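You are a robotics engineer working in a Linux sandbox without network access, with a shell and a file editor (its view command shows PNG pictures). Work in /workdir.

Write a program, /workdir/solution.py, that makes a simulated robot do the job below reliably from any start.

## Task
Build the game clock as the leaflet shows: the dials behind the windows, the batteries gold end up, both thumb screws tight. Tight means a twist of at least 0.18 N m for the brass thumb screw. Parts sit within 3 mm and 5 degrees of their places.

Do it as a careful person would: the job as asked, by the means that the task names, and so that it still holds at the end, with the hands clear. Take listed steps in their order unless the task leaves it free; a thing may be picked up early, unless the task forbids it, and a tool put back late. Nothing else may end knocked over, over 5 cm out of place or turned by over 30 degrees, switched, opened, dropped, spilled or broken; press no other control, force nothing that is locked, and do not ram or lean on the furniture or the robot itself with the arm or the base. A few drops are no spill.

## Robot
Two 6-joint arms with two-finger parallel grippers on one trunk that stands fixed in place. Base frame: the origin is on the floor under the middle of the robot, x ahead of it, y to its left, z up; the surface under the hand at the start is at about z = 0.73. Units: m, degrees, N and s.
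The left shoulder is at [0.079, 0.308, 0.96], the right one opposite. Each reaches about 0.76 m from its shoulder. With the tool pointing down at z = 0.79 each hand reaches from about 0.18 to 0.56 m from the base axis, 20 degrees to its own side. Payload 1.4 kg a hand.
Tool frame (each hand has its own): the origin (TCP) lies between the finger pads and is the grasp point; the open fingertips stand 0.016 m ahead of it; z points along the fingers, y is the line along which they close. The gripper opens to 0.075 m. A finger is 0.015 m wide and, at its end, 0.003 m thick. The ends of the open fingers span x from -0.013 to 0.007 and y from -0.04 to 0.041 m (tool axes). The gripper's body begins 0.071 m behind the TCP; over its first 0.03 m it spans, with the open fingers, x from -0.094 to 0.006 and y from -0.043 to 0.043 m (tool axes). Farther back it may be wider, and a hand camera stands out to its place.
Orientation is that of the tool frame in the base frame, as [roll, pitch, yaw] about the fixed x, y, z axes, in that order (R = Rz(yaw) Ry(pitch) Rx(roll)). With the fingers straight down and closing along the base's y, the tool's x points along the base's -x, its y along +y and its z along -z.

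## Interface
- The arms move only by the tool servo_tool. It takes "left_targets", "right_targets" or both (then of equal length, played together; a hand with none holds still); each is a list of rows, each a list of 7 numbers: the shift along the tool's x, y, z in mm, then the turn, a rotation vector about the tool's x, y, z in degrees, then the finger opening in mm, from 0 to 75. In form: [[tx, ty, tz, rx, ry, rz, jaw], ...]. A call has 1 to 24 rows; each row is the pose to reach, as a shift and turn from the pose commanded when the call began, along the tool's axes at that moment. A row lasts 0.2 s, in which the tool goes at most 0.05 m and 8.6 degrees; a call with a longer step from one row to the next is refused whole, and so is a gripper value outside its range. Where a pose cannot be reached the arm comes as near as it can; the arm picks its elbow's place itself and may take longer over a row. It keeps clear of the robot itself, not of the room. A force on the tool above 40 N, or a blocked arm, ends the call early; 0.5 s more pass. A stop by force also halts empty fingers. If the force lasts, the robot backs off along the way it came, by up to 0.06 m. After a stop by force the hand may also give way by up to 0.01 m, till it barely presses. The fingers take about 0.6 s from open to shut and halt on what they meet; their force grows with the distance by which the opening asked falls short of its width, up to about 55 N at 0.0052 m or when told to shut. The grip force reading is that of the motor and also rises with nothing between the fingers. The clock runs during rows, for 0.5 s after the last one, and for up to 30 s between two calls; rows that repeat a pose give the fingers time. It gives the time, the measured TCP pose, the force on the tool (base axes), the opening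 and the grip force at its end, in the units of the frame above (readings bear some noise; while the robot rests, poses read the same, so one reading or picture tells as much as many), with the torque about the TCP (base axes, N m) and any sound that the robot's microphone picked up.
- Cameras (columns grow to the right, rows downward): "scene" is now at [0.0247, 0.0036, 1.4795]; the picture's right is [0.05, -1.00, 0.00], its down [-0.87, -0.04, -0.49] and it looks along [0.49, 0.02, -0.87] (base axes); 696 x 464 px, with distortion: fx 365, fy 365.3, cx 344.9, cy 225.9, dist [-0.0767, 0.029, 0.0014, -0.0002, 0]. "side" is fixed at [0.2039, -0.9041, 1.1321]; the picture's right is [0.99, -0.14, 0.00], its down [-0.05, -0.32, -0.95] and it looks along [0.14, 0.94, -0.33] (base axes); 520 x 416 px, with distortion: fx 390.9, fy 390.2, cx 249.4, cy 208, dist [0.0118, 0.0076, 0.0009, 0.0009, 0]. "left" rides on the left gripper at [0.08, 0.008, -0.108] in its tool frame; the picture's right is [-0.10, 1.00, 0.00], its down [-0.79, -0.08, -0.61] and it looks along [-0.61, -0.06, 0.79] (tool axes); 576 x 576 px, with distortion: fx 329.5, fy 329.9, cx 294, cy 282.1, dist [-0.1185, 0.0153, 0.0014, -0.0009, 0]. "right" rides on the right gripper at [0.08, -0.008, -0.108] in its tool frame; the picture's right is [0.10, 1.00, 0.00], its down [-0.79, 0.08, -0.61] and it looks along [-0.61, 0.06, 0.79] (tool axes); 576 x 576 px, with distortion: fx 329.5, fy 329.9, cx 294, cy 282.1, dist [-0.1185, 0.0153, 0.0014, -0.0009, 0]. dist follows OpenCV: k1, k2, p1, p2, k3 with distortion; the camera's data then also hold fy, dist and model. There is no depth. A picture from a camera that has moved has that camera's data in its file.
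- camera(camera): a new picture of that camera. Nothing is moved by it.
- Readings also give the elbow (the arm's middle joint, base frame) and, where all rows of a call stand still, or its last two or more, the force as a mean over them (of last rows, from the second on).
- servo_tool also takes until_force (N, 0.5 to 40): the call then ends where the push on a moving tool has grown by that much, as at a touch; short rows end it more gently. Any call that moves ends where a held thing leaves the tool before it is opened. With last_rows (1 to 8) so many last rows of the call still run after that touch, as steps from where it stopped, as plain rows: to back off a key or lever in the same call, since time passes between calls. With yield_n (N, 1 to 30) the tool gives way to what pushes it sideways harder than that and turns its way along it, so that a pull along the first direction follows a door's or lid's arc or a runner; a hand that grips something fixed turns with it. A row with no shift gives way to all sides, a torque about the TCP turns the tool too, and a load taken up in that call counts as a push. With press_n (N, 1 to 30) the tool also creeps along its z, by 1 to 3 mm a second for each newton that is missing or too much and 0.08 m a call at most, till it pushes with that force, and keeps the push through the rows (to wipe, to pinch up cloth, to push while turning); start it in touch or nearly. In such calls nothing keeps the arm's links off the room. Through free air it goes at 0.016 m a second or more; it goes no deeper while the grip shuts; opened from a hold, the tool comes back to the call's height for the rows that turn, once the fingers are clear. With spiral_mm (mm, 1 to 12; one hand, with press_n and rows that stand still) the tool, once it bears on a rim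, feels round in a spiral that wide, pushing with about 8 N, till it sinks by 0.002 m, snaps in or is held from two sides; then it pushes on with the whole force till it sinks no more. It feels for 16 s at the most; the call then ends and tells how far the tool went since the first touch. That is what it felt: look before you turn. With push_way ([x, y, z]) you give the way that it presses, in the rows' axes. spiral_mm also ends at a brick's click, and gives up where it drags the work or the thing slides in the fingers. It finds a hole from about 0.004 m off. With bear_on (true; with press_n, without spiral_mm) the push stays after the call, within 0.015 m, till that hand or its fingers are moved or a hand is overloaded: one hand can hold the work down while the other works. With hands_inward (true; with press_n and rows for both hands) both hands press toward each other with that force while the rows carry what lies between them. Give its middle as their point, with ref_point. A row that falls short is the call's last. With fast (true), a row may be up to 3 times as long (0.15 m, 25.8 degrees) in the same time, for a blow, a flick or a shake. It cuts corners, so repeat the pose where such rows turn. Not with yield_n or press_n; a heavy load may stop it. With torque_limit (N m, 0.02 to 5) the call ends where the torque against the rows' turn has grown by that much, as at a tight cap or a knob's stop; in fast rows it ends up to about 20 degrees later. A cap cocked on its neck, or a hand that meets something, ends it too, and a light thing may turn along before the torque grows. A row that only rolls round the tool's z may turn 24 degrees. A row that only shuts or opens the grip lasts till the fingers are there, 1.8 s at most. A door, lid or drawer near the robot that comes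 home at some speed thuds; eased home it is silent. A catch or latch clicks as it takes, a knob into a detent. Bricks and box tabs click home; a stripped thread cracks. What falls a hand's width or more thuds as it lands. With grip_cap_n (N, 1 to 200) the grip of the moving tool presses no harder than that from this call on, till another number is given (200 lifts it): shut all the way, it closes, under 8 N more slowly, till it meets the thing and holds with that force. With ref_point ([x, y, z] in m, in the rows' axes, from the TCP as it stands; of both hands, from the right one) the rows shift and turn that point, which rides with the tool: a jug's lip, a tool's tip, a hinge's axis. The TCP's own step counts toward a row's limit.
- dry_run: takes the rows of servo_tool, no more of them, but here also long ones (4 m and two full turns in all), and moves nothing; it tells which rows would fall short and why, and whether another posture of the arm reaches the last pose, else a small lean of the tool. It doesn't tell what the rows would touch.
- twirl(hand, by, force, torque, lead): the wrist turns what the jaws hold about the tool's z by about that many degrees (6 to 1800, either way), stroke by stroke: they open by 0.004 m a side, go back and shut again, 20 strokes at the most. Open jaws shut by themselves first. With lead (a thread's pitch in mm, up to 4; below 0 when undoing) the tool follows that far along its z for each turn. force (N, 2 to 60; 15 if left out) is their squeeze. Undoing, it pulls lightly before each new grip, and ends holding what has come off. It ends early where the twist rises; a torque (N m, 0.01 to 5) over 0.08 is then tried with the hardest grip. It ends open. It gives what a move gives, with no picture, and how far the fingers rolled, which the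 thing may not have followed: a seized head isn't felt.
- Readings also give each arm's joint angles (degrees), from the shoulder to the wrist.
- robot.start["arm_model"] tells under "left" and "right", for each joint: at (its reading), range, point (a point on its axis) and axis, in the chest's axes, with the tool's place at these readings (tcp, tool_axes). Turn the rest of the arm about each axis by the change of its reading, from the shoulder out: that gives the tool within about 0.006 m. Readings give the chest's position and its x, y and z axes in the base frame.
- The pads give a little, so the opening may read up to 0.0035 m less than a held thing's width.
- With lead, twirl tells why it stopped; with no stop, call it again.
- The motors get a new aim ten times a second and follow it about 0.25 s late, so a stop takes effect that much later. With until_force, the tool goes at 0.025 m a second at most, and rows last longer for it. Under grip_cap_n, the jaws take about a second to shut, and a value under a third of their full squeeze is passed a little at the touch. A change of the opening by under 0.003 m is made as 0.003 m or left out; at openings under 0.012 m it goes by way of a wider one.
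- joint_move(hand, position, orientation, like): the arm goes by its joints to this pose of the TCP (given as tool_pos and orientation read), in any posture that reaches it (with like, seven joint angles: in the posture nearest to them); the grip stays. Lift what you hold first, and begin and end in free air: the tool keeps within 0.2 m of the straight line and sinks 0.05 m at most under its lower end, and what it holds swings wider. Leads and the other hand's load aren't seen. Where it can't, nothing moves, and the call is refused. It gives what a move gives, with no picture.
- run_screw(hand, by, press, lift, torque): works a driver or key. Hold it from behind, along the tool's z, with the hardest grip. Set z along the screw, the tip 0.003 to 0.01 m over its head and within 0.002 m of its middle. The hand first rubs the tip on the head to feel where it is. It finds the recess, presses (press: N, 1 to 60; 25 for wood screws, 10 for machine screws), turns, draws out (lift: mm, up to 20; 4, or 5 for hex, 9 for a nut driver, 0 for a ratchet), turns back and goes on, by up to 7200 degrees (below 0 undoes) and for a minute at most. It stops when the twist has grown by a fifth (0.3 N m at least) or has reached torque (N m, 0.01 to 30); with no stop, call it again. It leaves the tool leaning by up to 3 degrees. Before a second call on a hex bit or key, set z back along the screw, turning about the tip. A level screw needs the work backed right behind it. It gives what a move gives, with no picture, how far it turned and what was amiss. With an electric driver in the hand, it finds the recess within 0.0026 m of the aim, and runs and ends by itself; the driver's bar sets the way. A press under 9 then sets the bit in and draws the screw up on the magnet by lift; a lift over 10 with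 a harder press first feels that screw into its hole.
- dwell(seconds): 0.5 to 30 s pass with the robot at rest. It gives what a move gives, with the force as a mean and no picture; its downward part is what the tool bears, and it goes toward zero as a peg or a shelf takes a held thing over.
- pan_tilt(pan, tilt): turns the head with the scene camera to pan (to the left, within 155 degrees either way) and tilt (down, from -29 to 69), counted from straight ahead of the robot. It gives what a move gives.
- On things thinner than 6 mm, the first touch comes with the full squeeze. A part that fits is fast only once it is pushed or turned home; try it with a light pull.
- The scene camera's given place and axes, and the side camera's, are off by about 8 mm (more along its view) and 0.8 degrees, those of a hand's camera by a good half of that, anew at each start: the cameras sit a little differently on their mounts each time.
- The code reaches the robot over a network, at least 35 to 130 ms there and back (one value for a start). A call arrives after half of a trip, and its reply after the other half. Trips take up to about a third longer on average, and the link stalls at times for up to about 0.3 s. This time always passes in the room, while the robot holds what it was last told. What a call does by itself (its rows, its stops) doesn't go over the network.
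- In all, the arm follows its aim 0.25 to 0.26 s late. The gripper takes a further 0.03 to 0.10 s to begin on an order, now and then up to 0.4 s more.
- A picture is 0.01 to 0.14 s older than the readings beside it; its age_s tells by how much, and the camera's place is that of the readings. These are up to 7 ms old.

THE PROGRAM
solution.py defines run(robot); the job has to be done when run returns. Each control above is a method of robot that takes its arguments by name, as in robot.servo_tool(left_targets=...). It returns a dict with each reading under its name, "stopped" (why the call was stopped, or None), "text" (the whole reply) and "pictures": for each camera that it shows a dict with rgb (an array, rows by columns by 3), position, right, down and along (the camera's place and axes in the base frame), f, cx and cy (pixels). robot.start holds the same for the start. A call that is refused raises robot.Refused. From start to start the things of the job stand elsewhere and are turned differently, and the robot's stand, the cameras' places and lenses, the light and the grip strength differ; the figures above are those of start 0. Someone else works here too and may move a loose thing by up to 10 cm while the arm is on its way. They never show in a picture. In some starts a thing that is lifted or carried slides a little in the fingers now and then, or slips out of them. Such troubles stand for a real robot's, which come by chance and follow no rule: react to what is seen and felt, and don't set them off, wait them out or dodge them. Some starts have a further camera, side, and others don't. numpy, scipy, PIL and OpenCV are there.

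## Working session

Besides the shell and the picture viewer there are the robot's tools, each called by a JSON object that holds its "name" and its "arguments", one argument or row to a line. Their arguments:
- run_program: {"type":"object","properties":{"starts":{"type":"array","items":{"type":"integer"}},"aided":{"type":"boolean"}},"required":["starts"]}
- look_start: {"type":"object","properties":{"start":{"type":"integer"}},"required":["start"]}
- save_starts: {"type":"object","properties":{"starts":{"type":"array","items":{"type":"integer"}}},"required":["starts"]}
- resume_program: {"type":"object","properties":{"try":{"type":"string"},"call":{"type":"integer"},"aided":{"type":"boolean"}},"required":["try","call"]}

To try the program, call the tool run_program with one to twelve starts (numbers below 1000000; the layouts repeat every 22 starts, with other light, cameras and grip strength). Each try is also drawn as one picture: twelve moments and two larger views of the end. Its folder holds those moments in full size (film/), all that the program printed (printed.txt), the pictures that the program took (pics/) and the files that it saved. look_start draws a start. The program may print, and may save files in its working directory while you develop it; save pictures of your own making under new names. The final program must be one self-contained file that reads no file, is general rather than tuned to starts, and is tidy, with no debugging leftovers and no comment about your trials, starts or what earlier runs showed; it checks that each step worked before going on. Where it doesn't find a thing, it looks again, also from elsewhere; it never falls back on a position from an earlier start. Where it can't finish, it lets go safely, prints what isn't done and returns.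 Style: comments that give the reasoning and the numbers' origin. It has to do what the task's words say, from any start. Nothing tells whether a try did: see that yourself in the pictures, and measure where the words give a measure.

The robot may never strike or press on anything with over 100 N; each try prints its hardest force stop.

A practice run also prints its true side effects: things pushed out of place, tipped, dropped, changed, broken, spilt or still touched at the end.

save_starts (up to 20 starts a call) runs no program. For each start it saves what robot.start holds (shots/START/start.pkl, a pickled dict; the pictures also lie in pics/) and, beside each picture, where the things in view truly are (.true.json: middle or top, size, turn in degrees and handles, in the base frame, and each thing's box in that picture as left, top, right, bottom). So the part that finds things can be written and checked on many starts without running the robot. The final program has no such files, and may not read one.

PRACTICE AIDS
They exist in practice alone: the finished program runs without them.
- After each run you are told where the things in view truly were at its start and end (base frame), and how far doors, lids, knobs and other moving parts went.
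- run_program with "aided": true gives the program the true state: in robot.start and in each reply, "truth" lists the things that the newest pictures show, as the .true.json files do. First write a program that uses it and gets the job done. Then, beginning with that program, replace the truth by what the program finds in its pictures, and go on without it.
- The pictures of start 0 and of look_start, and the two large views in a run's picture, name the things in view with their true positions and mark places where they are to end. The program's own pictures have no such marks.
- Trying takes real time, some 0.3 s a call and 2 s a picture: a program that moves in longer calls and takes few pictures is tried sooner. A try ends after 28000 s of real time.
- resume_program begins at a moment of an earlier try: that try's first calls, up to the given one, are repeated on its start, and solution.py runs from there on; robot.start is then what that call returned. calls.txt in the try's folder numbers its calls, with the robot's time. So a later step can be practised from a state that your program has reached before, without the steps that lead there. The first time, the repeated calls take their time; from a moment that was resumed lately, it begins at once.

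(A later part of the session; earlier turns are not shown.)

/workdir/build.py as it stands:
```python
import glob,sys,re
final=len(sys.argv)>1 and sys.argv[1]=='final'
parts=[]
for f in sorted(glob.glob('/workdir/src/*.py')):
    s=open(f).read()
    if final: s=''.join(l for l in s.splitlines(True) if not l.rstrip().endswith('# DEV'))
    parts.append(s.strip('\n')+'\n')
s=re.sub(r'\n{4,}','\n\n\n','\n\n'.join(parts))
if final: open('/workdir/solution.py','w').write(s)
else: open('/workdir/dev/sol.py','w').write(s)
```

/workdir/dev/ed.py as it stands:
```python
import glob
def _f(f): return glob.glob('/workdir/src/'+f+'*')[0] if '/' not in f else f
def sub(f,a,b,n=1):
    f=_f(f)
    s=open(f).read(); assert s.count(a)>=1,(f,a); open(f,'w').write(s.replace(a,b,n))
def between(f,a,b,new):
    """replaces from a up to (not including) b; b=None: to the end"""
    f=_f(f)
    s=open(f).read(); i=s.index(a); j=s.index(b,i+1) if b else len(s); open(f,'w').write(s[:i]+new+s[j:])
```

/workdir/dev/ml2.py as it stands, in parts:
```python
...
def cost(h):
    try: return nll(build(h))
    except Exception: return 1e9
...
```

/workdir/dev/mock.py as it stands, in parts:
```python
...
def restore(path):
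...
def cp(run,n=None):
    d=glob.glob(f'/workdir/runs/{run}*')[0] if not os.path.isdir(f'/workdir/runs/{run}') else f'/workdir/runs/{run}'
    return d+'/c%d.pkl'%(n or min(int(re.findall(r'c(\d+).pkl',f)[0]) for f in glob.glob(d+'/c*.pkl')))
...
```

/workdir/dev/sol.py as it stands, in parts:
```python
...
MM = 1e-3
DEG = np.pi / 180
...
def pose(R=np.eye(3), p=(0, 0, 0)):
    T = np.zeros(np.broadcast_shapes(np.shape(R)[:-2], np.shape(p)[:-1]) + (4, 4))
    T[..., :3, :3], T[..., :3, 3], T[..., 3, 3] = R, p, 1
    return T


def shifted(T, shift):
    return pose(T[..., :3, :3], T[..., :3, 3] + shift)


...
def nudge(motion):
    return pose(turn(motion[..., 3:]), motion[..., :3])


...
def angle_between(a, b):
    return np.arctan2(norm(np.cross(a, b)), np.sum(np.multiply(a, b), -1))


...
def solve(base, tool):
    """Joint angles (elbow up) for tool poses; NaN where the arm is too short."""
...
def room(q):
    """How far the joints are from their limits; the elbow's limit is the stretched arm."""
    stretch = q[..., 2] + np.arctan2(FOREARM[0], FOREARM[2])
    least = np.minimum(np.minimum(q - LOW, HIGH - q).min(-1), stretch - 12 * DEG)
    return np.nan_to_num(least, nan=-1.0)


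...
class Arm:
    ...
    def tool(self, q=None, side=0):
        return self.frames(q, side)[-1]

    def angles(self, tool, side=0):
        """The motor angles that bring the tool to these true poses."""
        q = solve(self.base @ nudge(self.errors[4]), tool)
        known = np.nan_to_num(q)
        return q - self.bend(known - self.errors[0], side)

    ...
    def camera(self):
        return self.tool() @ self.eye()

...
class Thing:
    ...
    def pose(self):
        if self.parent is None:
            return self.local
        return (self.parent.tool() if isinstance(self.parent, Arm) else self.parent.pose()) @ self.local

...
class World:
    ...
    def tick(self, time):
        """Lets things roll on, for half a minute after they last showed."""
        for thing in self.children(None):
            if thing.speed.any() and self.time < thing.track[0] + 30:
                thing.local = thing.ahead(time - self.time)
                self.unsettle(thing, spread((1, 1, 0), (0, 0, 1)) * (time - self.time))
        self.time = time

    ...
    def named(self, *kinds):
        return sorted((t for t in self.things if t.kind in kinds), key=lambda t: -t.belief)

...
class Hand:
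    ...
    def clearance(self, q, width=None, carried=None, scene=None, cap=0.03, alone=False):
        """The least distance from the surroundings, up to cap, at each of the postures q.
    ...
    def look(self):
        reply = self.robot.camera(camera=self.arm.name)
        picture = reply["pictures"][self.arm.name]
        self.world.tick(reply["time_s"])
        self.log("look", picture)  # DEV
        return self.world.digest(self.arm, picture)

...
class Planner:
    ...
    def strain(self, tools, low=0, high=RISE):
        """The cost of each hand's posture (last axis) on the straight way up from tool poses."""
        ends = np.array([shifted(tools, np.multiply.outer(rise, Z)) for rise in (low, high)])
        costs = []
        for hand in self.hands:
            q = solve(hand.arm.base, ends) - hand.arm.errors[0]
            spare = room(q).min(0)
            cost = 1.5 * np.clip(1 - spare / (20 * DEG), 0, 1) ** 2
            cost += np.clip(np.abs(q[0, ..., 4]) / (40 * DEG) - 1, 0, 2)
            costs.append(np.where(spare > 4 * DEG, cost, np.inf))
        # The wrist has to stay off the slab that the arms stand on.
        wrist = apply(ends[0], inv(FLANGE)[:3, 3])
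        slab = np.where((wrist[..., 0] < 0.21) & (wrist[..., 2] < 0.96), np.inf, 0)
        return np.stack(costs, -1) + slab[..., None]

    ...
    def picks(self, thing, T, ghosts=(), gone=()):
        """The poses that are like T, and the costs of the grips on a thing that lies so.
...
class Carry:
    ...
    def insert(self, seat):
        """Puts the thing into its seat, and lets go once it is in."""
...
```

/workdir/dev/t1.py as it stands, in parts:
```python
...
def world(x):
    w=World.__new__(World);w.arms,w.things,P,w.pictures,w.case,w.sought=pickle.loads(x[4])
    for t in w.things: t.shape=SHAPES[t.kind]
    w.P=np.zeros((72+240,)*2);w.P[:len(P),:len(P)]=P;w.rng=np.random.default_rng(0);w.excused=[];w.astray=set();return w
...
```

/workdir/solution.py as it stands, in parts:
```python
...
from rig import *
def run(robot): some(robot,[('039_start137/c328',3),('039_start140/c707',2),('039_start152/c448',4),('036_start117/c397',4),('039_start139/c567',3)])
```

```bash
cd /workdir; for d in $(ls -d runs/04*); do echo "#### $d"; cut -c1-150 $d/log.txt | grep -v "^  \(peck\|anchor\)" | head -70; done
```

```text
#### runs/040_start137
/workdir/runs/039_start137/c328.pkl 565.3 565.4
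== the top (part 7) | call 328 look 85 t 565 cpu 10
top right cost 10.4 None tilt 50/50 skew 0 t 89.5
Trouble: 'time_s'.
Traceback (most recent call last):
  File "/workdir/dev/sol.py", line 3009, in attempt
    return move()
  File "/workdir/dev/sol.py", line 2988, in <lambda>
    return f"the {todo[0].kind} (part {self.seats.index(todo[0]) + 1})", lambda: self.install(todo[0])
                                                                                 ~~~~~~~~~~~~^^^^^^^^^
  File "/workdir/dev/sol.py", line 2875, in install
    if self.carry(things[best], plans[best], seat):
       ~~~~~~~~~~^^^^^^^^^^^^^^^^^^^^^^^^^^^^^^^^^
  File "/workdir/dev/sol.py", line 2786, in carry
    carry.pick()
    ~~~~~~~~~~^^
  File "/workdir/dev/sol.py", line 2390, in pick
    self.approach()
    ~~~~~~~~~~~~~^^
  File "/workdir/dev/sol.py", line 2374, in approach
    hand.look()
    ~~~~~~~~~^^
  File "/workdir/dev/sol.py", line 1784, in look
    self.world.tick(reply["time_s"])
                    ~~~~~^^^^^^^^^^
KeyError: 'time_s'
CRASH
== the top (part 7) | call 335 look 85 t 589 cpu 11
top right cost 10.4 None tilt 50/50 skew 0 t 588.6
Trouble: 'time_s'.
Traceback (most recent call last):
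  File "/workdir/dev/sol.py", line 3009, in attempt
    return move()
  File "/workdir/dev/sol.py", line 2988, in <lambda>
    return f"the {todo[0].kind} (part {self.seats.index(todo[0]) + 1})", lambda: self.install(todo[0])
                                                                                 ~~~~~~~~~~~~^^^^^^^^^
  File "/workdir/dev/sol.py", line 2875, in install
    if self.carry(things[best], plans[best], seat):
       ~~~~~~~~~~^^^^^^^^^^^^^^^^^^^^^^^^^^^^^^^^^
  File "/workdir/dev/sol.py", line 2786, in carry
    carry.pick()
    ~~~~~~~~~~^^
  File "/workdir/dev/sol.py", line 2390, in pick
    self.approach()
    ~~~~~~~~~~~~~^^
  File "/workdir/dev/sol.py", line 2374, in approach
    hand.look()
    ~~~~~~~~~^^
  File "/workdir/dev/sol.py", line 1784, in look
    self.world.tick(reply["time_s"])
                    ~~~~~^^^^^^^^^^
KeyError: 'time_s'
CRASH
== the top (part 7) | call 339 look 85 t 594 cpu 11
top right cost 10.0 None tilt 50/50 skew 0 t 594.1
Trouble: 'time_s'.
Traceback (most recent call last):
  File "/workdir/dev/sol.py", line 3009, in attempt
    return move()
  File "/workdir/dev/sol.py", line 2988, in <lambda>
    return f"the {todo[0].kind} (part {self.seats.index(todo[0]) + 1})", lambda: self.install(todo[0])
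                                                                                 ~~~~~~~~~~~~^^^^^^^^^
  File "/workdir/dev/sol.py", line 2875, in install
    if self.carry(things[best], plans[best], seat):
       ~~~~~~~~~~^^^^^^^^^^^^^^^^^^^^^^^^^^^^^^^^^
  File "/workdir/dev/sol.py", line 2786, in carry
    carry.pick()
    ~~~~~~~~~~^^
  File "/workdir/dev/sol.py", line 2390, in pick
    self.approach()
#### runs/041_start152
/workdir/runs/039_start152/c448.pkl 802.5 802.5
== the white plunger (part 9) | call 448 look 119 t 802 cpu 10
white plunger right cost 7.0 None tilt 0/16 skew 0 t 691.9
Trouble: 'time_s'.
Traceback (most recent call last):
  File "/workdir/dev/sol.py", line 3009, in attempt
    return move()
  File "/workdir/dev/sol.py", line 2988, in <lambda>
    return f"the {todo[0].kind} (part {self.seats.index(todo[0]) + 1})", lambda: self.install(todo[0])
                                                                                 ~~~~~~~~~~~~^^^^^^^^^
  File "/workdir/dev/sol.py", line 2875, in install
    if self.carry(things[best], plans[best], seat):
       ~~~~~~~~~~^^^^^^^^^^^^^^^^^^^^^^^^^^^^^^^^^
  File "/workdir/dev/sol.py", line 2786, in carry
    carry.pick()
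    ~~~~~~~~~~^^
  File "/workdir/dev/sol.py", line 2390, in pick
    self.approach()
    ~~~~~~~~~~~~~^^
  File "/workdir/dev/sol.py", line 2374, in approach
    hand.look()
    ~~~~~~~~~^^
  File "/workdir/dev/sol.py", line 1784, in look
    self.world.tick(reply["time_s"])
                    ~~~~~^^^^^^^^^^
KeyError: 'time_s'
CRASH
== the white plunger (part 9) | call 456 look 119 t 830 cpu 13
white plunger right cost 7.5 None tilt 0/0 skew 0 t 830.5
Trouble: 'time_s'.
Traceback (most recent call last):
  File "/workdir/dev/sol.py", line 3009, in attempt
    return move()
  File "/workdir/dev/sol.py", line 2988, in <lambda>
    return f"the {todo[0].kind} (part {self.seats.index(todo[0]) + 1})", lambda: self.install(todo[0])
                                                                                 ~~~~~~~~~~~~^^^^^^^^^
  File "/workdir/dev/sol.py", line 2875, in install
    if self.carry(things[best], plans[best], seat):
       ~~~~~~~~~~^^^^^^^^^^^^^^^^^^^^^^^^^^^^^^^^^
  File "/workdir/dev/sol.py", line 2786, in carry
    carry.pick()
    ~~~~~~~~~~^^
  File "/workdir/dev/sol.py", line 2390, in pick
    self.approach()
    ~~~~~~~~~~~~~^^
  File "/workdir/dev/sol.py", line 2374, in approach
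    hand.look()
    ~~~~~~~~~^^
  File "/workdir/dev/sol.py", line 1784, in look
    self.world.tick(reply["time_s"])
                    ~~~~~^^^^^^^^^^
KeyError: 'time_s'
CRASH
== the white plunger (part 9) | call 460 look 119 t 837 cpu 14
white plunger right cost 6.8 None tilt 20/36 skew 0 t 837.4
Trouble: 'time_s'.
Traceback (most recent call last):
  File "/workdir/dev/sol.py", line 3009, in attempt
    return move()
  File "/workdir/dev/sol.py", line 2988, in <lambda>
    return f"the {todo[0].kind} (part {self.seats.index(todo[0]) + 1})", lambda: self.install(todo[0])
                                                                                 ~~~~~~~~~~~~^^^^^^^^^
  File "/workdir/dev/sol.py", line 2875, in install
    if self.carry(things[best], plans[best], seat):
       ~~~~~~~~~~^^^^^^^^^^^^^^^^^^^^^^^^^^^^^^^^^
  File "/workdir/dev/sol.py", line 2786, in carry
    carry.pick()
    ~~~~~~~~~~^^
  File "/workdir/dev/sol.py", line 2390, in pick
    self.approach()
```

```bash
cd /workdir/dev; cat > /tmp/e.py <<'E'
import sys; sys.path.insert(0,'/workdir/dev')
from ed import *
sub('60','''        reply = self.robot.camera(camera=self.arm.name)
        picture = reply["pictures"][self.arm.name]
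        self.world.tick(reply["time_s"])
''','''        picture = self.robot.camera(camera=self.arm.name)["pictures"][self.arm.name]
''')
sub('75','''            cost = 1.5 * np.clip(1 - spare / (20 * DEG), 0, 1) ** 2
''','''            cost = np.interp(spare / DEG, (4, 9, 14, 20), (2, 0.5, 0.15, 0))
''')
E
python /tmp/e.py; cd ..; python build.py; cd dev; cat mock.py | head -60; python mock.py 039_start137:328 2>&1 | tail -20
```

```text
"""mock.py run [checkpoint] : plays the job from a checkpoint with an ideal arm and perfect sight"""
from rr import *
import re
def ideal():
    def send(self,aims,**o):
        self.calls=getattr(self,'calls',0)+1+len(aims)//24;self.reply['time_s']+=.2*len(aims)+.6
        self.aim=aims[-1]
    def follow(self,path,free=True,**o):
        path=np.array(path)
        if room(path).min() < -DEG: raise Trouble("a move is out of reach")
        send(self,list(path));self.arm.q=path[-1].copy();self.reply[self.arm.name+'_ft_torque']=[0,0,.5 if o.get('torque_limit') or len(path)==1 else 0]
        return np.zeros(6)
    def grip(self,w,**o):
        self.jaw=w;self.arm.width=w if w else getattr(self,'want',0)
    def look(self):
        w=self.world;w.pictures+=1
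        for t in w.things: t.seen,t.hidden,t.belief=w.pictures,False,4
    Hand.send,Hand.follow,Hand.grip,Hand.look=send,follow,grip,look
    Hand.sync=lambda s:None;Hand.command=lambda s,q:True
    i0=Carry.__init__
    def init(s,w,m,t): i0(s,w,m,t);m.hand.want=m.width
    Carry.__init__=init
    t0=Twirl.__init__
    def tinit(s,*a): t0(s,*a);s.hand.want=.022
    Twirl.__init__=tinit
    Builder.seek=lambda s,seats:not s.missing(seats)
    Builder.PATIENCE=5
    s0=Builder.shove
    def shove(s,t,gone=()):
        plan=s.planner.shove(t,gone);T=t.pose();r=s0(s,t,gone)
        if r:
            d=(plan[2]-plan[1])[:3,3];n=s.world.add(t.kind,shifted(T,d-unit(d)*.008),spread(1,1));n.belief=4
        else: print('no shove for',t.kind)
        return r
    Builder.shove=shove
def restore(path):
    b,n=pickle.load(open(path,'rb'))
    for t in b.world.things: t.shape=SHAPES[t.kind]
    if not hasattr(b,'placed'): b.placed=b.world.case is not None and b.site is None
    old=b.seats;b.planner=Planner(b.world,b.hands);b.seats=b.planner.seats
    for s,o in zip(b.seats,old): s.thing,s.twist=o.thing,o.twist
    for h in b.hands: h.balks=getattr(h,'balks',0)
    b.scout.lure=getattr(b.scout,'lure',1.);b.shoves=getattr(b,'shoves',4);b.world.astray=set();b.world.excused=getattr(b.world,'excused',None) or []
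    return b
def cp(run,n=None):
    d=glob.glob(f'/workdir/runs/{run}*')[0] if not os.path.isdir(f'/workdir/runs/{run}') else f'/workdir/runs/{run}'
    return d+'/c%d.pkl'%(n or min(int(re.findall(r'c(\d+).pkl',f)[0]) for f in glob.glob(d+'/c*.pkl')))
if __name__=='__main__':
    ideal();verbose='v' in sys.argv
    if not verbose:
        s0=sol.say;sol.say=lambda *a:None if str(a[0]).startswith('  ') else s0(*a)
    for r in [a for a in sys.argv[1:] if a!='v']:
        r,*n=r.split(':');b=restore(cp(r,*map(int,n)));t=time.time();print('#####',r,compare(b.world,int(r.split('start')[1]),False))
        for x in b.world.things: x.belief=max(x.belief,2)
        if not n: b.site,b.placed=None,False
        b.build();b.finish();print('cpu %.0f'%(time.time()-t))
    b.build();b.finish();print('cpu %.0f'%(time.time()-t))
    ~~~~~~~^^
  File "/workdir/dev/sol.py", line 3001, in build
    self.attempt(move)
    ~~~~~~~~~~~~^^^^^^
  File "/workdir/dev/sol.py", line 3007, in attempt
    return move()
  File "/workdir/dev/sol.py", line 2986, in <lambda>
    return f"the {todo[0].kind} (part {self.seats.index(todo[0]) + 1})", lambda: self.install(todo[0])
                                                                                 ~~~~~~~~~~~~^^^^^^^^^
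  File "/workdir/dev/sol.py", line 2864, in install
    self.planner.plan(t, *self.planner.puts(t, seat, self.world.case.pose())) for t in things]
    ~~~~~~~~~~~~~~~~~^^^^^^^^^^^^^^^^^^^^^^^^^^^^^^^^^^^^^^^^^^^^^^^^^^^^^^^^
  File "/workdir/dev/sol.py", line 2167, in plan
    starts, picks = self.holding(thing) if thing.root() else self.picks(thing, thing.ahead(FETCH))
                                                                               ~~~~~~~~~~~^^^^^^^
  File "/workdir/dev/sol.py", line 933, in ahead
    return shifted(self.pose(), self.speed * seconds)
                                ^^^^^^^^^^
AttributeError: 'Thing' object has no attribute 'speed'. Did you mean: 'seen'?
```

```bash
cd /workdir/dev; python - <<'E'
from ed import *
sub('./mock.py','''    for t in b.world.things: t.shape=SHAPES[t.kind]
''','''    for t in b.world.things:
        t.shape=SHAPES[t.kind]
        if not hasattr(t,'speed'): t.speed,t.track=np.zeros(3),None
    b.world.time=0
''')
E
python mock.py 039_start137:328 2>&1 | tail -20
```

```text
##### 039_start137 ['MISS battery', 'MISS battery', 'MISS case', 'MISS movement', 'MISS movement', 'MISS pane', 'MISS rocker', 'pane holder [10.3  1.   0. ] yaw -21.2 tilt 0.2 b4', 'FALSE case [0.48 0.32 0.78] b4', 'FALSE movement [0.48 0.28 0.78] b4', 'FALSE rocker [0.48 0.32 0.83] b4', 'FALSE battery [0.45 0.28 0.8 ] b4', 'FALSE battery [0.47 0.37 0.8 ] b4', 'FALSE pane [0.51 0.31 0.78] b4', 'FALSE movement [0.5  0.36 0.78] b4', 'FALSE white plunger [0.74 0.02 0.74] b1']
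top right cost 10.4 None tilt 50/50 skew 0 t 89.5
top left cost 0.1 0 tilt 10/10 skew 0 t 568.6999999999999
black plunger left cost 0.1 20 tilt 10/10 skew 0 t 594.3
white plunger left cost 0.0 1 tilt 0/0 skew 0 t 619.2999999999998
screw left cost 2.6 11 tilt 44/20 skew 0 t 643.6999999999998
screw left cost 3.7 20 tilt 28/55 skew 0 t 669.0999999999997
twirl left tilt 0 stroke 150 t 694.2999999999996
twirl left tilt 10 stroke 150 t 717.0999999999995
The clock is built; its screws took over 0.39 and 0.39 N m.
cpu 6
```

```bash
cd /workdir/dev; cat > /tmp/q.py <<'E'
import sys; sys.path.insert(0,'/workdir/dev')
from mock import *
b=restore(cp('039_start137',328));t=b.world.named('top')[0];p=b.planner;g=p.grips['top']
poses,c=p.picks(t,t.pose())
for v,h,k in zip(*np.nonzero(np.isfinite(c))):
    T=poses[v]@g.tool[k];hand=b.hands[h];q=hand.arm.angles(np.array([T,shifted(T,RISE*Z)]))
    print(v,h,k,'tilt %.0f'%(angle_between(T[:3,2],-Z)/DEG),'cost %.2f grip %.2f'%(c[v,h,k],g.cost[k]),np.round(q[0]/DEG),np.round(room(q)/DEG),'clear',np.round(hand.clearance(q[:1],g.opening[k],scene=[])/MM,1))
E
python /tmp/q.py
```

```text
0 1 56 tilt 50 cost 0.00 grip 5.50 [ 11.  83. -60. -70.  -9.  -5.] [5. 4.] clear [17.5]
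0 1 75 tilt 55 cost 0.26 grip 5.50 [ 12.  77. -43. -86. -10.  -4.] [21. 22.] clear [4.7]
1 1 134 tilt 50 cost 0.00 grip 5.50 [ 11.  83. -60. -70.  -9.  -5.] [5. 4.] clear [17.5]
1 1 153 tilt 55 cost 0.26 grip 5.50 [ 12.  77. -43. -86. -10.  -4.] [21. 22.] clear [4.7]
```

```bash
cd /workdir/dev; python - <<'E'
from ed import *
sub('75','''            q = solve(hand.arm.base, ends) - hand.arm.errors[0]
''','''            q = solve(hand.arm.base @ nudge(hand.arm.errors[4]), ends) - hand.arm.errors[0]
''')
E
cd ..; python build.py; cd dev; python /tmp/q.py; python - <<'E'
from mock import *
for r in ('039_start137','039_start140','039_start152','039_start133'):
    b=restore(cp(r))
    for a in b.world.arms: print(r,a.name,a.errors[4]/np.repeat((MM,DEG),3))
E
```

```text
0 1 75 tilt 55 cost 0.26 grip 5.50 [ 12.  77. -43. -86. -10.  -4.] [21. 22.] clear [4.7]
1 1 153 tilt 55 cost 0.26 grip 5.50 [ 12.  77. -43. -86. -10.  -4.] [21. 22.] clear [4.7]
039_start137 left [28.54  1.61 -6.58 -0.28 -0.7   0.76]
039_start137 right [-15.84  -2.83   0.96  -0.04  -0.21  -0.34]
039_start140 left [ 6.43 -2.48 -0.89 -0.23 -1.07 -0.31]
039_start140 right [13.5   0.16 -3.88  0.1  -1.01  0.31]
039_start152 left [-11.43  -0.35   0.01   0.1   -0.54  -0.02]
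039_start152 right [ 0.6   2.95 -1.31  0.16 -0.7   0.73]
039_start133 left [-2.22  2.4  -0.38  0.12 -1.18  0.27]
039_start133 right [ 3.32 -2.7  -1.81  0.01 -1.03  0.39]
```

{"name": "resume_program", "arguments": {
  "try": "039_start137",
  "call": 328
}}

```text
start 137: the program ran to its end; ended at 614 s after 23 calls; force stops 0; side effects: none; picture: runs/042_start137/film.png
truly, at the start (base frame, m): wooden clock case middle [0.561, 0.127, 0.782], turned 104.0 degrees; clear dial pane middle [0.623, 0.365, 0.778], turned -92.0 degrees; clock movement middle [0.433, 0.594, 0.768], turned -3.0 degrees; blue battery middle [0.505, 0.269, 0.755], turned -180.0 degrees; black clock plunger middle [0.56, 0.307, 0.75], turned 124.0 degrees; clock movement middle [0.503, -0.136, 0.768], turned -43.0 degrees; blue battery middle [0.458, -0.235, 0.755], turned 179.0 degrees; white clock plunger middle [0.354, -0.03, 0.75], turned 41.0 degrees; orange rocker bar middle [0.405, 0.26, 0.734], turned -40.0 degrees; wooden clock top middle [0.731, -0.146, 0.745], turned 91.0 degrees; brass thumb screw middle [0.358, 0.397, 0.739], turned -100.0 degrees; brass thumb screw middle [0.365, -0.165, 0.739], turned -76.0 degrees; small parts holder middle [0.41, 0.42, 0.741], turned -90.0 degrees; small parts holder middle [0.41, -0.18, 0.741], turned -90.0 degrees; rocker rest middle [0.445, 0.12, 0.736], turned -90.0 degrees
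truly, at the end (base frame, m): wooden clock case middle [0.479, 0.32, 0.782], turned 75.0 degrees; clear dial pane middle [0.507, 0.313, 0.785], turned -105.0 degrees; clock movement middle [0.479, 0.275, 0.784], turned 75.0 degrees; blue battery middle [0.45, 0.283, 0.801], turned 142.0 degrees; black clock plunger middle [0.56, 0.307, 0.75], turned 124.0 degrees; clock movement middle [0.5, 0.358, 0.784], turned 75.0 degrees; blue battery middle [0.471, 0.366, 0.801], turned -135.0 degrees; white clock plunger middle [0.354, -0.03, 0.75], turned 41.0 degrees; orange rocker bar middle [0.479, 0.319, 0.826], turned 75.0 degrees; wooden clock top middle [0.782, -0.136, 0.745], turned 123.0 degrees; brass thumb screw middle [0.358, 0.397, 0.739], turned -100.0 degrees; brass thumb screw middle [0.365, -0.165, 0.739], turned -76.0 degrees; small parts holder middle [0.41, -0.18, 0.741], turned -90.0 degrees; small parts holder middle [0.41, 0.42, 0.741], turned -90.0 degrees; game clock leaflet middle [0.809, 0.213, 0.863], turned -83.0 degrees; rocker rest middle [0.445, 0.12, 0.736], turned -90.0 degrees
1x the fingers did not close on the top as they should. | 1x there is no way to bring the top to its place. | 1x The last: the top (part 7)
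```

{"name": "resume_program", "arguments": {
  "try": "039_start152",
  "call": 448
}}

```text
start 152: the program ran to its end; ended at 1139 s after 178 calls; force stops 0; side effects: gc button white is still touched; picture: runs/043_start152/film.png
truly, at the start (base frame, m): wooden clock case middle [0.597, -0.03, 0.782], turned 67.0 degrees; clear dial pane middle [0.581, 0.313, 0.778], turned -61.0 degrees; clock movement middle [0.503, 0.145, 0.768], turned -101.0 degrees; blue battery middle [0.376, 0.238, 0.755], turned 66.0 degrees; black clock plunger middle [0.671, 0.135, 0.75], turned -125.0 degrees; clock movement middle [0.482, -0.311, 0.768], turned 84.0 degrees; blue battery middle [0.556, -0.283, 0.755], turned 69.0 degrees; white clock plunger middle [0.394, -0.163, 0.75], turned 89.0 degrees; orange rocker bar middle [0.483, -0.119, 0.734], turned -96.0 degrees; wooden clock top middle [0.699, -0.276, 0.745], turned -164.0 degrees; brass thumb screw middle [0.581, 0.178, 0.739], turned 17.0 degrees; brass thumb screw middle [0.421, -0.097, 0.739], turned -66.0 degrees; small parts holder middle [0.41, -0.28, 0.741], turned -90.0 degrees; rocker rest middle [0.445, 0.02, 0.736], turned -90.0 degrees; small parts holder middle [0.412, 0.197, 0.741], turned -91.0 degrees; pane holder middle [0.582, 0.313, 0.74], turned -61.0 degrees
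truly, at the end (base frame, m): wooden clock case middle [0.379, 0.42, 0.782], turned 90.0 degrees; black clock plunger middle [0.379, 0.377, 0.85], turned -138.0 degrees; white clock plunger middle [0.398, 0.393, 0.975], turned 106.0 degrees; wooden clock top middle [0.379, 0.421, 0.843], turned -90.0 degrees; brass thumb screw middle [0.581, 0.177, 0.739], turned 17.0 degrees; brass thumb screw middle [0.421, -0.097, 0.739], turned -66.0 degrees; small parts holder middle [0.412, 0.197, 0.741], turned -91.0 degrees; pane holder middle [0.582, 0.313, 0.74], turned -62.0 degrees; rocker rest middle [0.445, 0.02, 0.736], turned -90.0 degrees
1x the white plunger lies otherwise than it seemed. | 2x the white plunger does not go in. | 1x The last: the white plunger (part 9)
```

```bash
cd /workdir; for d in $(ls -d runs/04[2-3]*); do echo "#### $d"; cut -c1-150 $d/log.txt | grep -v "^  \(peck\|anchor\)" | head -60; done
```

```text
#### runs/042_start137
/workdir/runs/039_start137/c328.pkl 565.3 565.4
== the top (part 7) | call 328 look 85 t 565 cpu 9
top right cost 10.5 None tilt 55/55 skew 0 t 89.5
  look 0 True False [-0.3, -0.3, 0.5, -0.0, -0.0, -0.0]
  look 1 True False [-0.4, -0.4, 0.6, 0.0, -0.0, -0.0]
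  look 2 False False [-0.4, -0.4, 0.6, 0.0, -0.0, -0.0]
  miss [-0.6, 0.8, -0.1, -0.1, 0.0, 0.0]
  width 0.0 of 16.2, 40 N
Trouble: the fingers did not close on the top as they should.
== the top (part 7) | call 346 look 89 t 603 cpu 11
Trouble: there is no way to bring the top to its place.
== choosing its place | call 351 look 90 t 614 cpu 12
site None [1046.4 1046.3 1046.3]
== end | call 351 look 90 t 614 cpu 16
The last: the top (part 7)
#### runs/043_start152
/workdir/runs/039_start152/c448.pkl 802.5 802.5
== the white plunger (part 9) | call 448 look 119 t 802 cpu 10
white plunger right cost 7.0 None tilt 0/16 skew 0 t 691.9
  look 0 True False [-67.0, -4.1, -0.1, -0.0, -0.0, 2.7]
Trouble: the white plunger lies otherwise than it seemed.
== the white plunger (part 9) | call 456 look 120 t 830 cpu 12
white plunger right cost 7.5 None tilt 50/50 skew 0 t 830.4
  look 0 True False [-16.1, 1.6, 19.2, 1.4, -0.0, 1.2] [ 0. -0. -0.]
  look 1 True False [-20.8, 1.2, 24.7, 1.5, -0.0, 1.3] [ 0. -0. -0.]
  look 2 False False [-24.0, 1.6, 28.5, 1.5, -0.0, 1.3] [ 0. -0. -0.]
  miss [-0.9, 0.7, 0.8, -0.3, -0.3, 0.1]
  width 22.1 of 23.8, 57 N
  hold False False case False [0.0, 0.0, 0.0, 0.0, 0.0, 0.0]
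  hold False False case False [0.0, 0.0, 0.0, 0.0, 0.0, 0.0]
  down [-0.8, -0.7, 0.4, 0.3, -0.2, -0.3]
  put True [-0.0, -1.4, 1.8, 0.4, -0.0, -0.0]
== the white plunger (part 9) | call 477 look 126 t 865 cpu 15
white plunger left cost 2.0 18 tilt 30/60 skew 0 t 821.0
  look 0 True False [-1.0, 0.3, -0.5, 1.1, 0.0, -2.0]
  look 1 True False [-1.0, 0.0, -0.6, 0.7, 0.0, -1.1]
  look 2 True False [-1.0, -0.3, -0.5, 0.6, 0.0, -1.0]
  miss [1.3, -2.0, -0.7, 0.6, 0.1, 0.2]
  miss [-0.3, -0.7, 0.3, 0.2, 0.2, 0.3]
  width 22.1 of 23.8, 57 N
  hold True False case False [-0.1, -1.0, 1.6, -0.8, 5.1, 0.0]
  hold False True case True [-0.0, -0.0, -0.0, -0.0, -0.0, 0.0]
  hold False True case True [-0.0, -0.0, -0.0, -0.0, -0.0, -0.0]
  hold False True case True [-0.0, 0.0, 0.0, -0.0, 0.0, -0.0]
  hold False True case True [-0.0, 0.0, 0.0, 0.0, 0.0, -0.0]
  hold False True case True [-0.0, 0.0, 0.0, -0.0, 0.0, -0.0]
  hold False True case True [-0.0, 0.0, 0.0, 0.0, 0.0, -0.0]
  hold False True case True [-0.0, 0.0, 0.0, 0.0, 0.0, -0.0]
  hold False True case True [-0.0, 0.0, 0.0, 0.0, 0.0, -0.0]
  hold False True case True [-0.0, 0.0, 0.0, 0.0, 0.0, -0.0]
  hold False True case True [-0.0, 0.0, 0.0, 0.0, -0.0, -0.0]
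  hold False True case True [0.0, 0.0, 0.0, 0.0, -0.0, -0.0]
  hold False True case True [-0.0, -0.0, 0.0, -0.0, -0.0, -0.0]
  hold False True case True [-0.0, 0.0, 0.0, 0.0, 0.0, -0.0]
Trouble: the white plunger does not go in.
== the white plunger (part 9) | call 559 look 144 t 1013 cpu 20
white plunger left cost 3.1 21 tilt 23/70 skew 0 t 1004.0
  hold False True case True [-0.0, 0.0, 0.0, 0.0, 0.0, -0.0]
  hold False True case True [-0.0, 0.0, 0.0, 0.0, -0.0, -0.0]
  hold False True case True [0.0, -0.0, -0.0, -0.0, 0.0, 0.0]
  hold False True case True [-0.0, 0.0, 0.0, 0.0, 0.0, -0.0]
  hold False True case True [-0.0, 0.0, 0.0, -0.0, 0.0, -0.0]
  hold False True case True [-0.0, 0.0, 0.0, -0.0, -0.0, -0.0]
  hold False True case True [-0.0, 0.0, -0.0, 0.0, 0.0, -0.0]
  hold False False case True [0.0, -0.0, 0.0, -0.0, -0.0, -0.0]
  hold False True case True [-0.0, 0.0, 0.0, 0.0, 0.0, -0.0]
  hold False True case True [-0.0, 0.0, 0.0, 0.0, 0.0, -0.0]
  hold False True case True [0.0, -0.0, 0.0, -0.0, -0.0, -0.0]
  hold False True case True [-0.0, 0.0, 0.0, 0.0, 0.0, -0.0]
  hold False True case True [-0.0, 0.0, 0.0, -0.0, -0.0, -0.0]
Trouble: the white plunger does not go in.
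== end | call 626 look 158 t 1138 cpu 24
The last: the white plunger (part 9)
```

```bash
cd /workdir; ls; wc -l src/*.py; ls runs | tail -20
```

```text
build.py
dev
pics
runs
shots
solution.py
src
start0
v
    36 src/00_head.py
    75 src/10_geometry.py
    56 src/20_kinematics.py
   138 src/30_shapes.py
   115 src/35_parts.py
   345 src/40_vision.py
   131 src/45_arm.py
   516 src/50_world.py
    52 src/55_ground.py
   305 src/60_motion.py
   102 src/65_looking.py
   113 src/70_grips.py
   318 src/75_planning.py
   343 src/80_handling.py
   362 src/85_job.py
  3007 total
036_start122
036_start123
036_start124
036_start128
039_start133
039_start135
039_start136
039_start137
039_start139
039_start140
039_start142
039_start147
039_start148
039_start149
039_start152
039_start153
040_start137
041_start152
042_start137
043_start152
```

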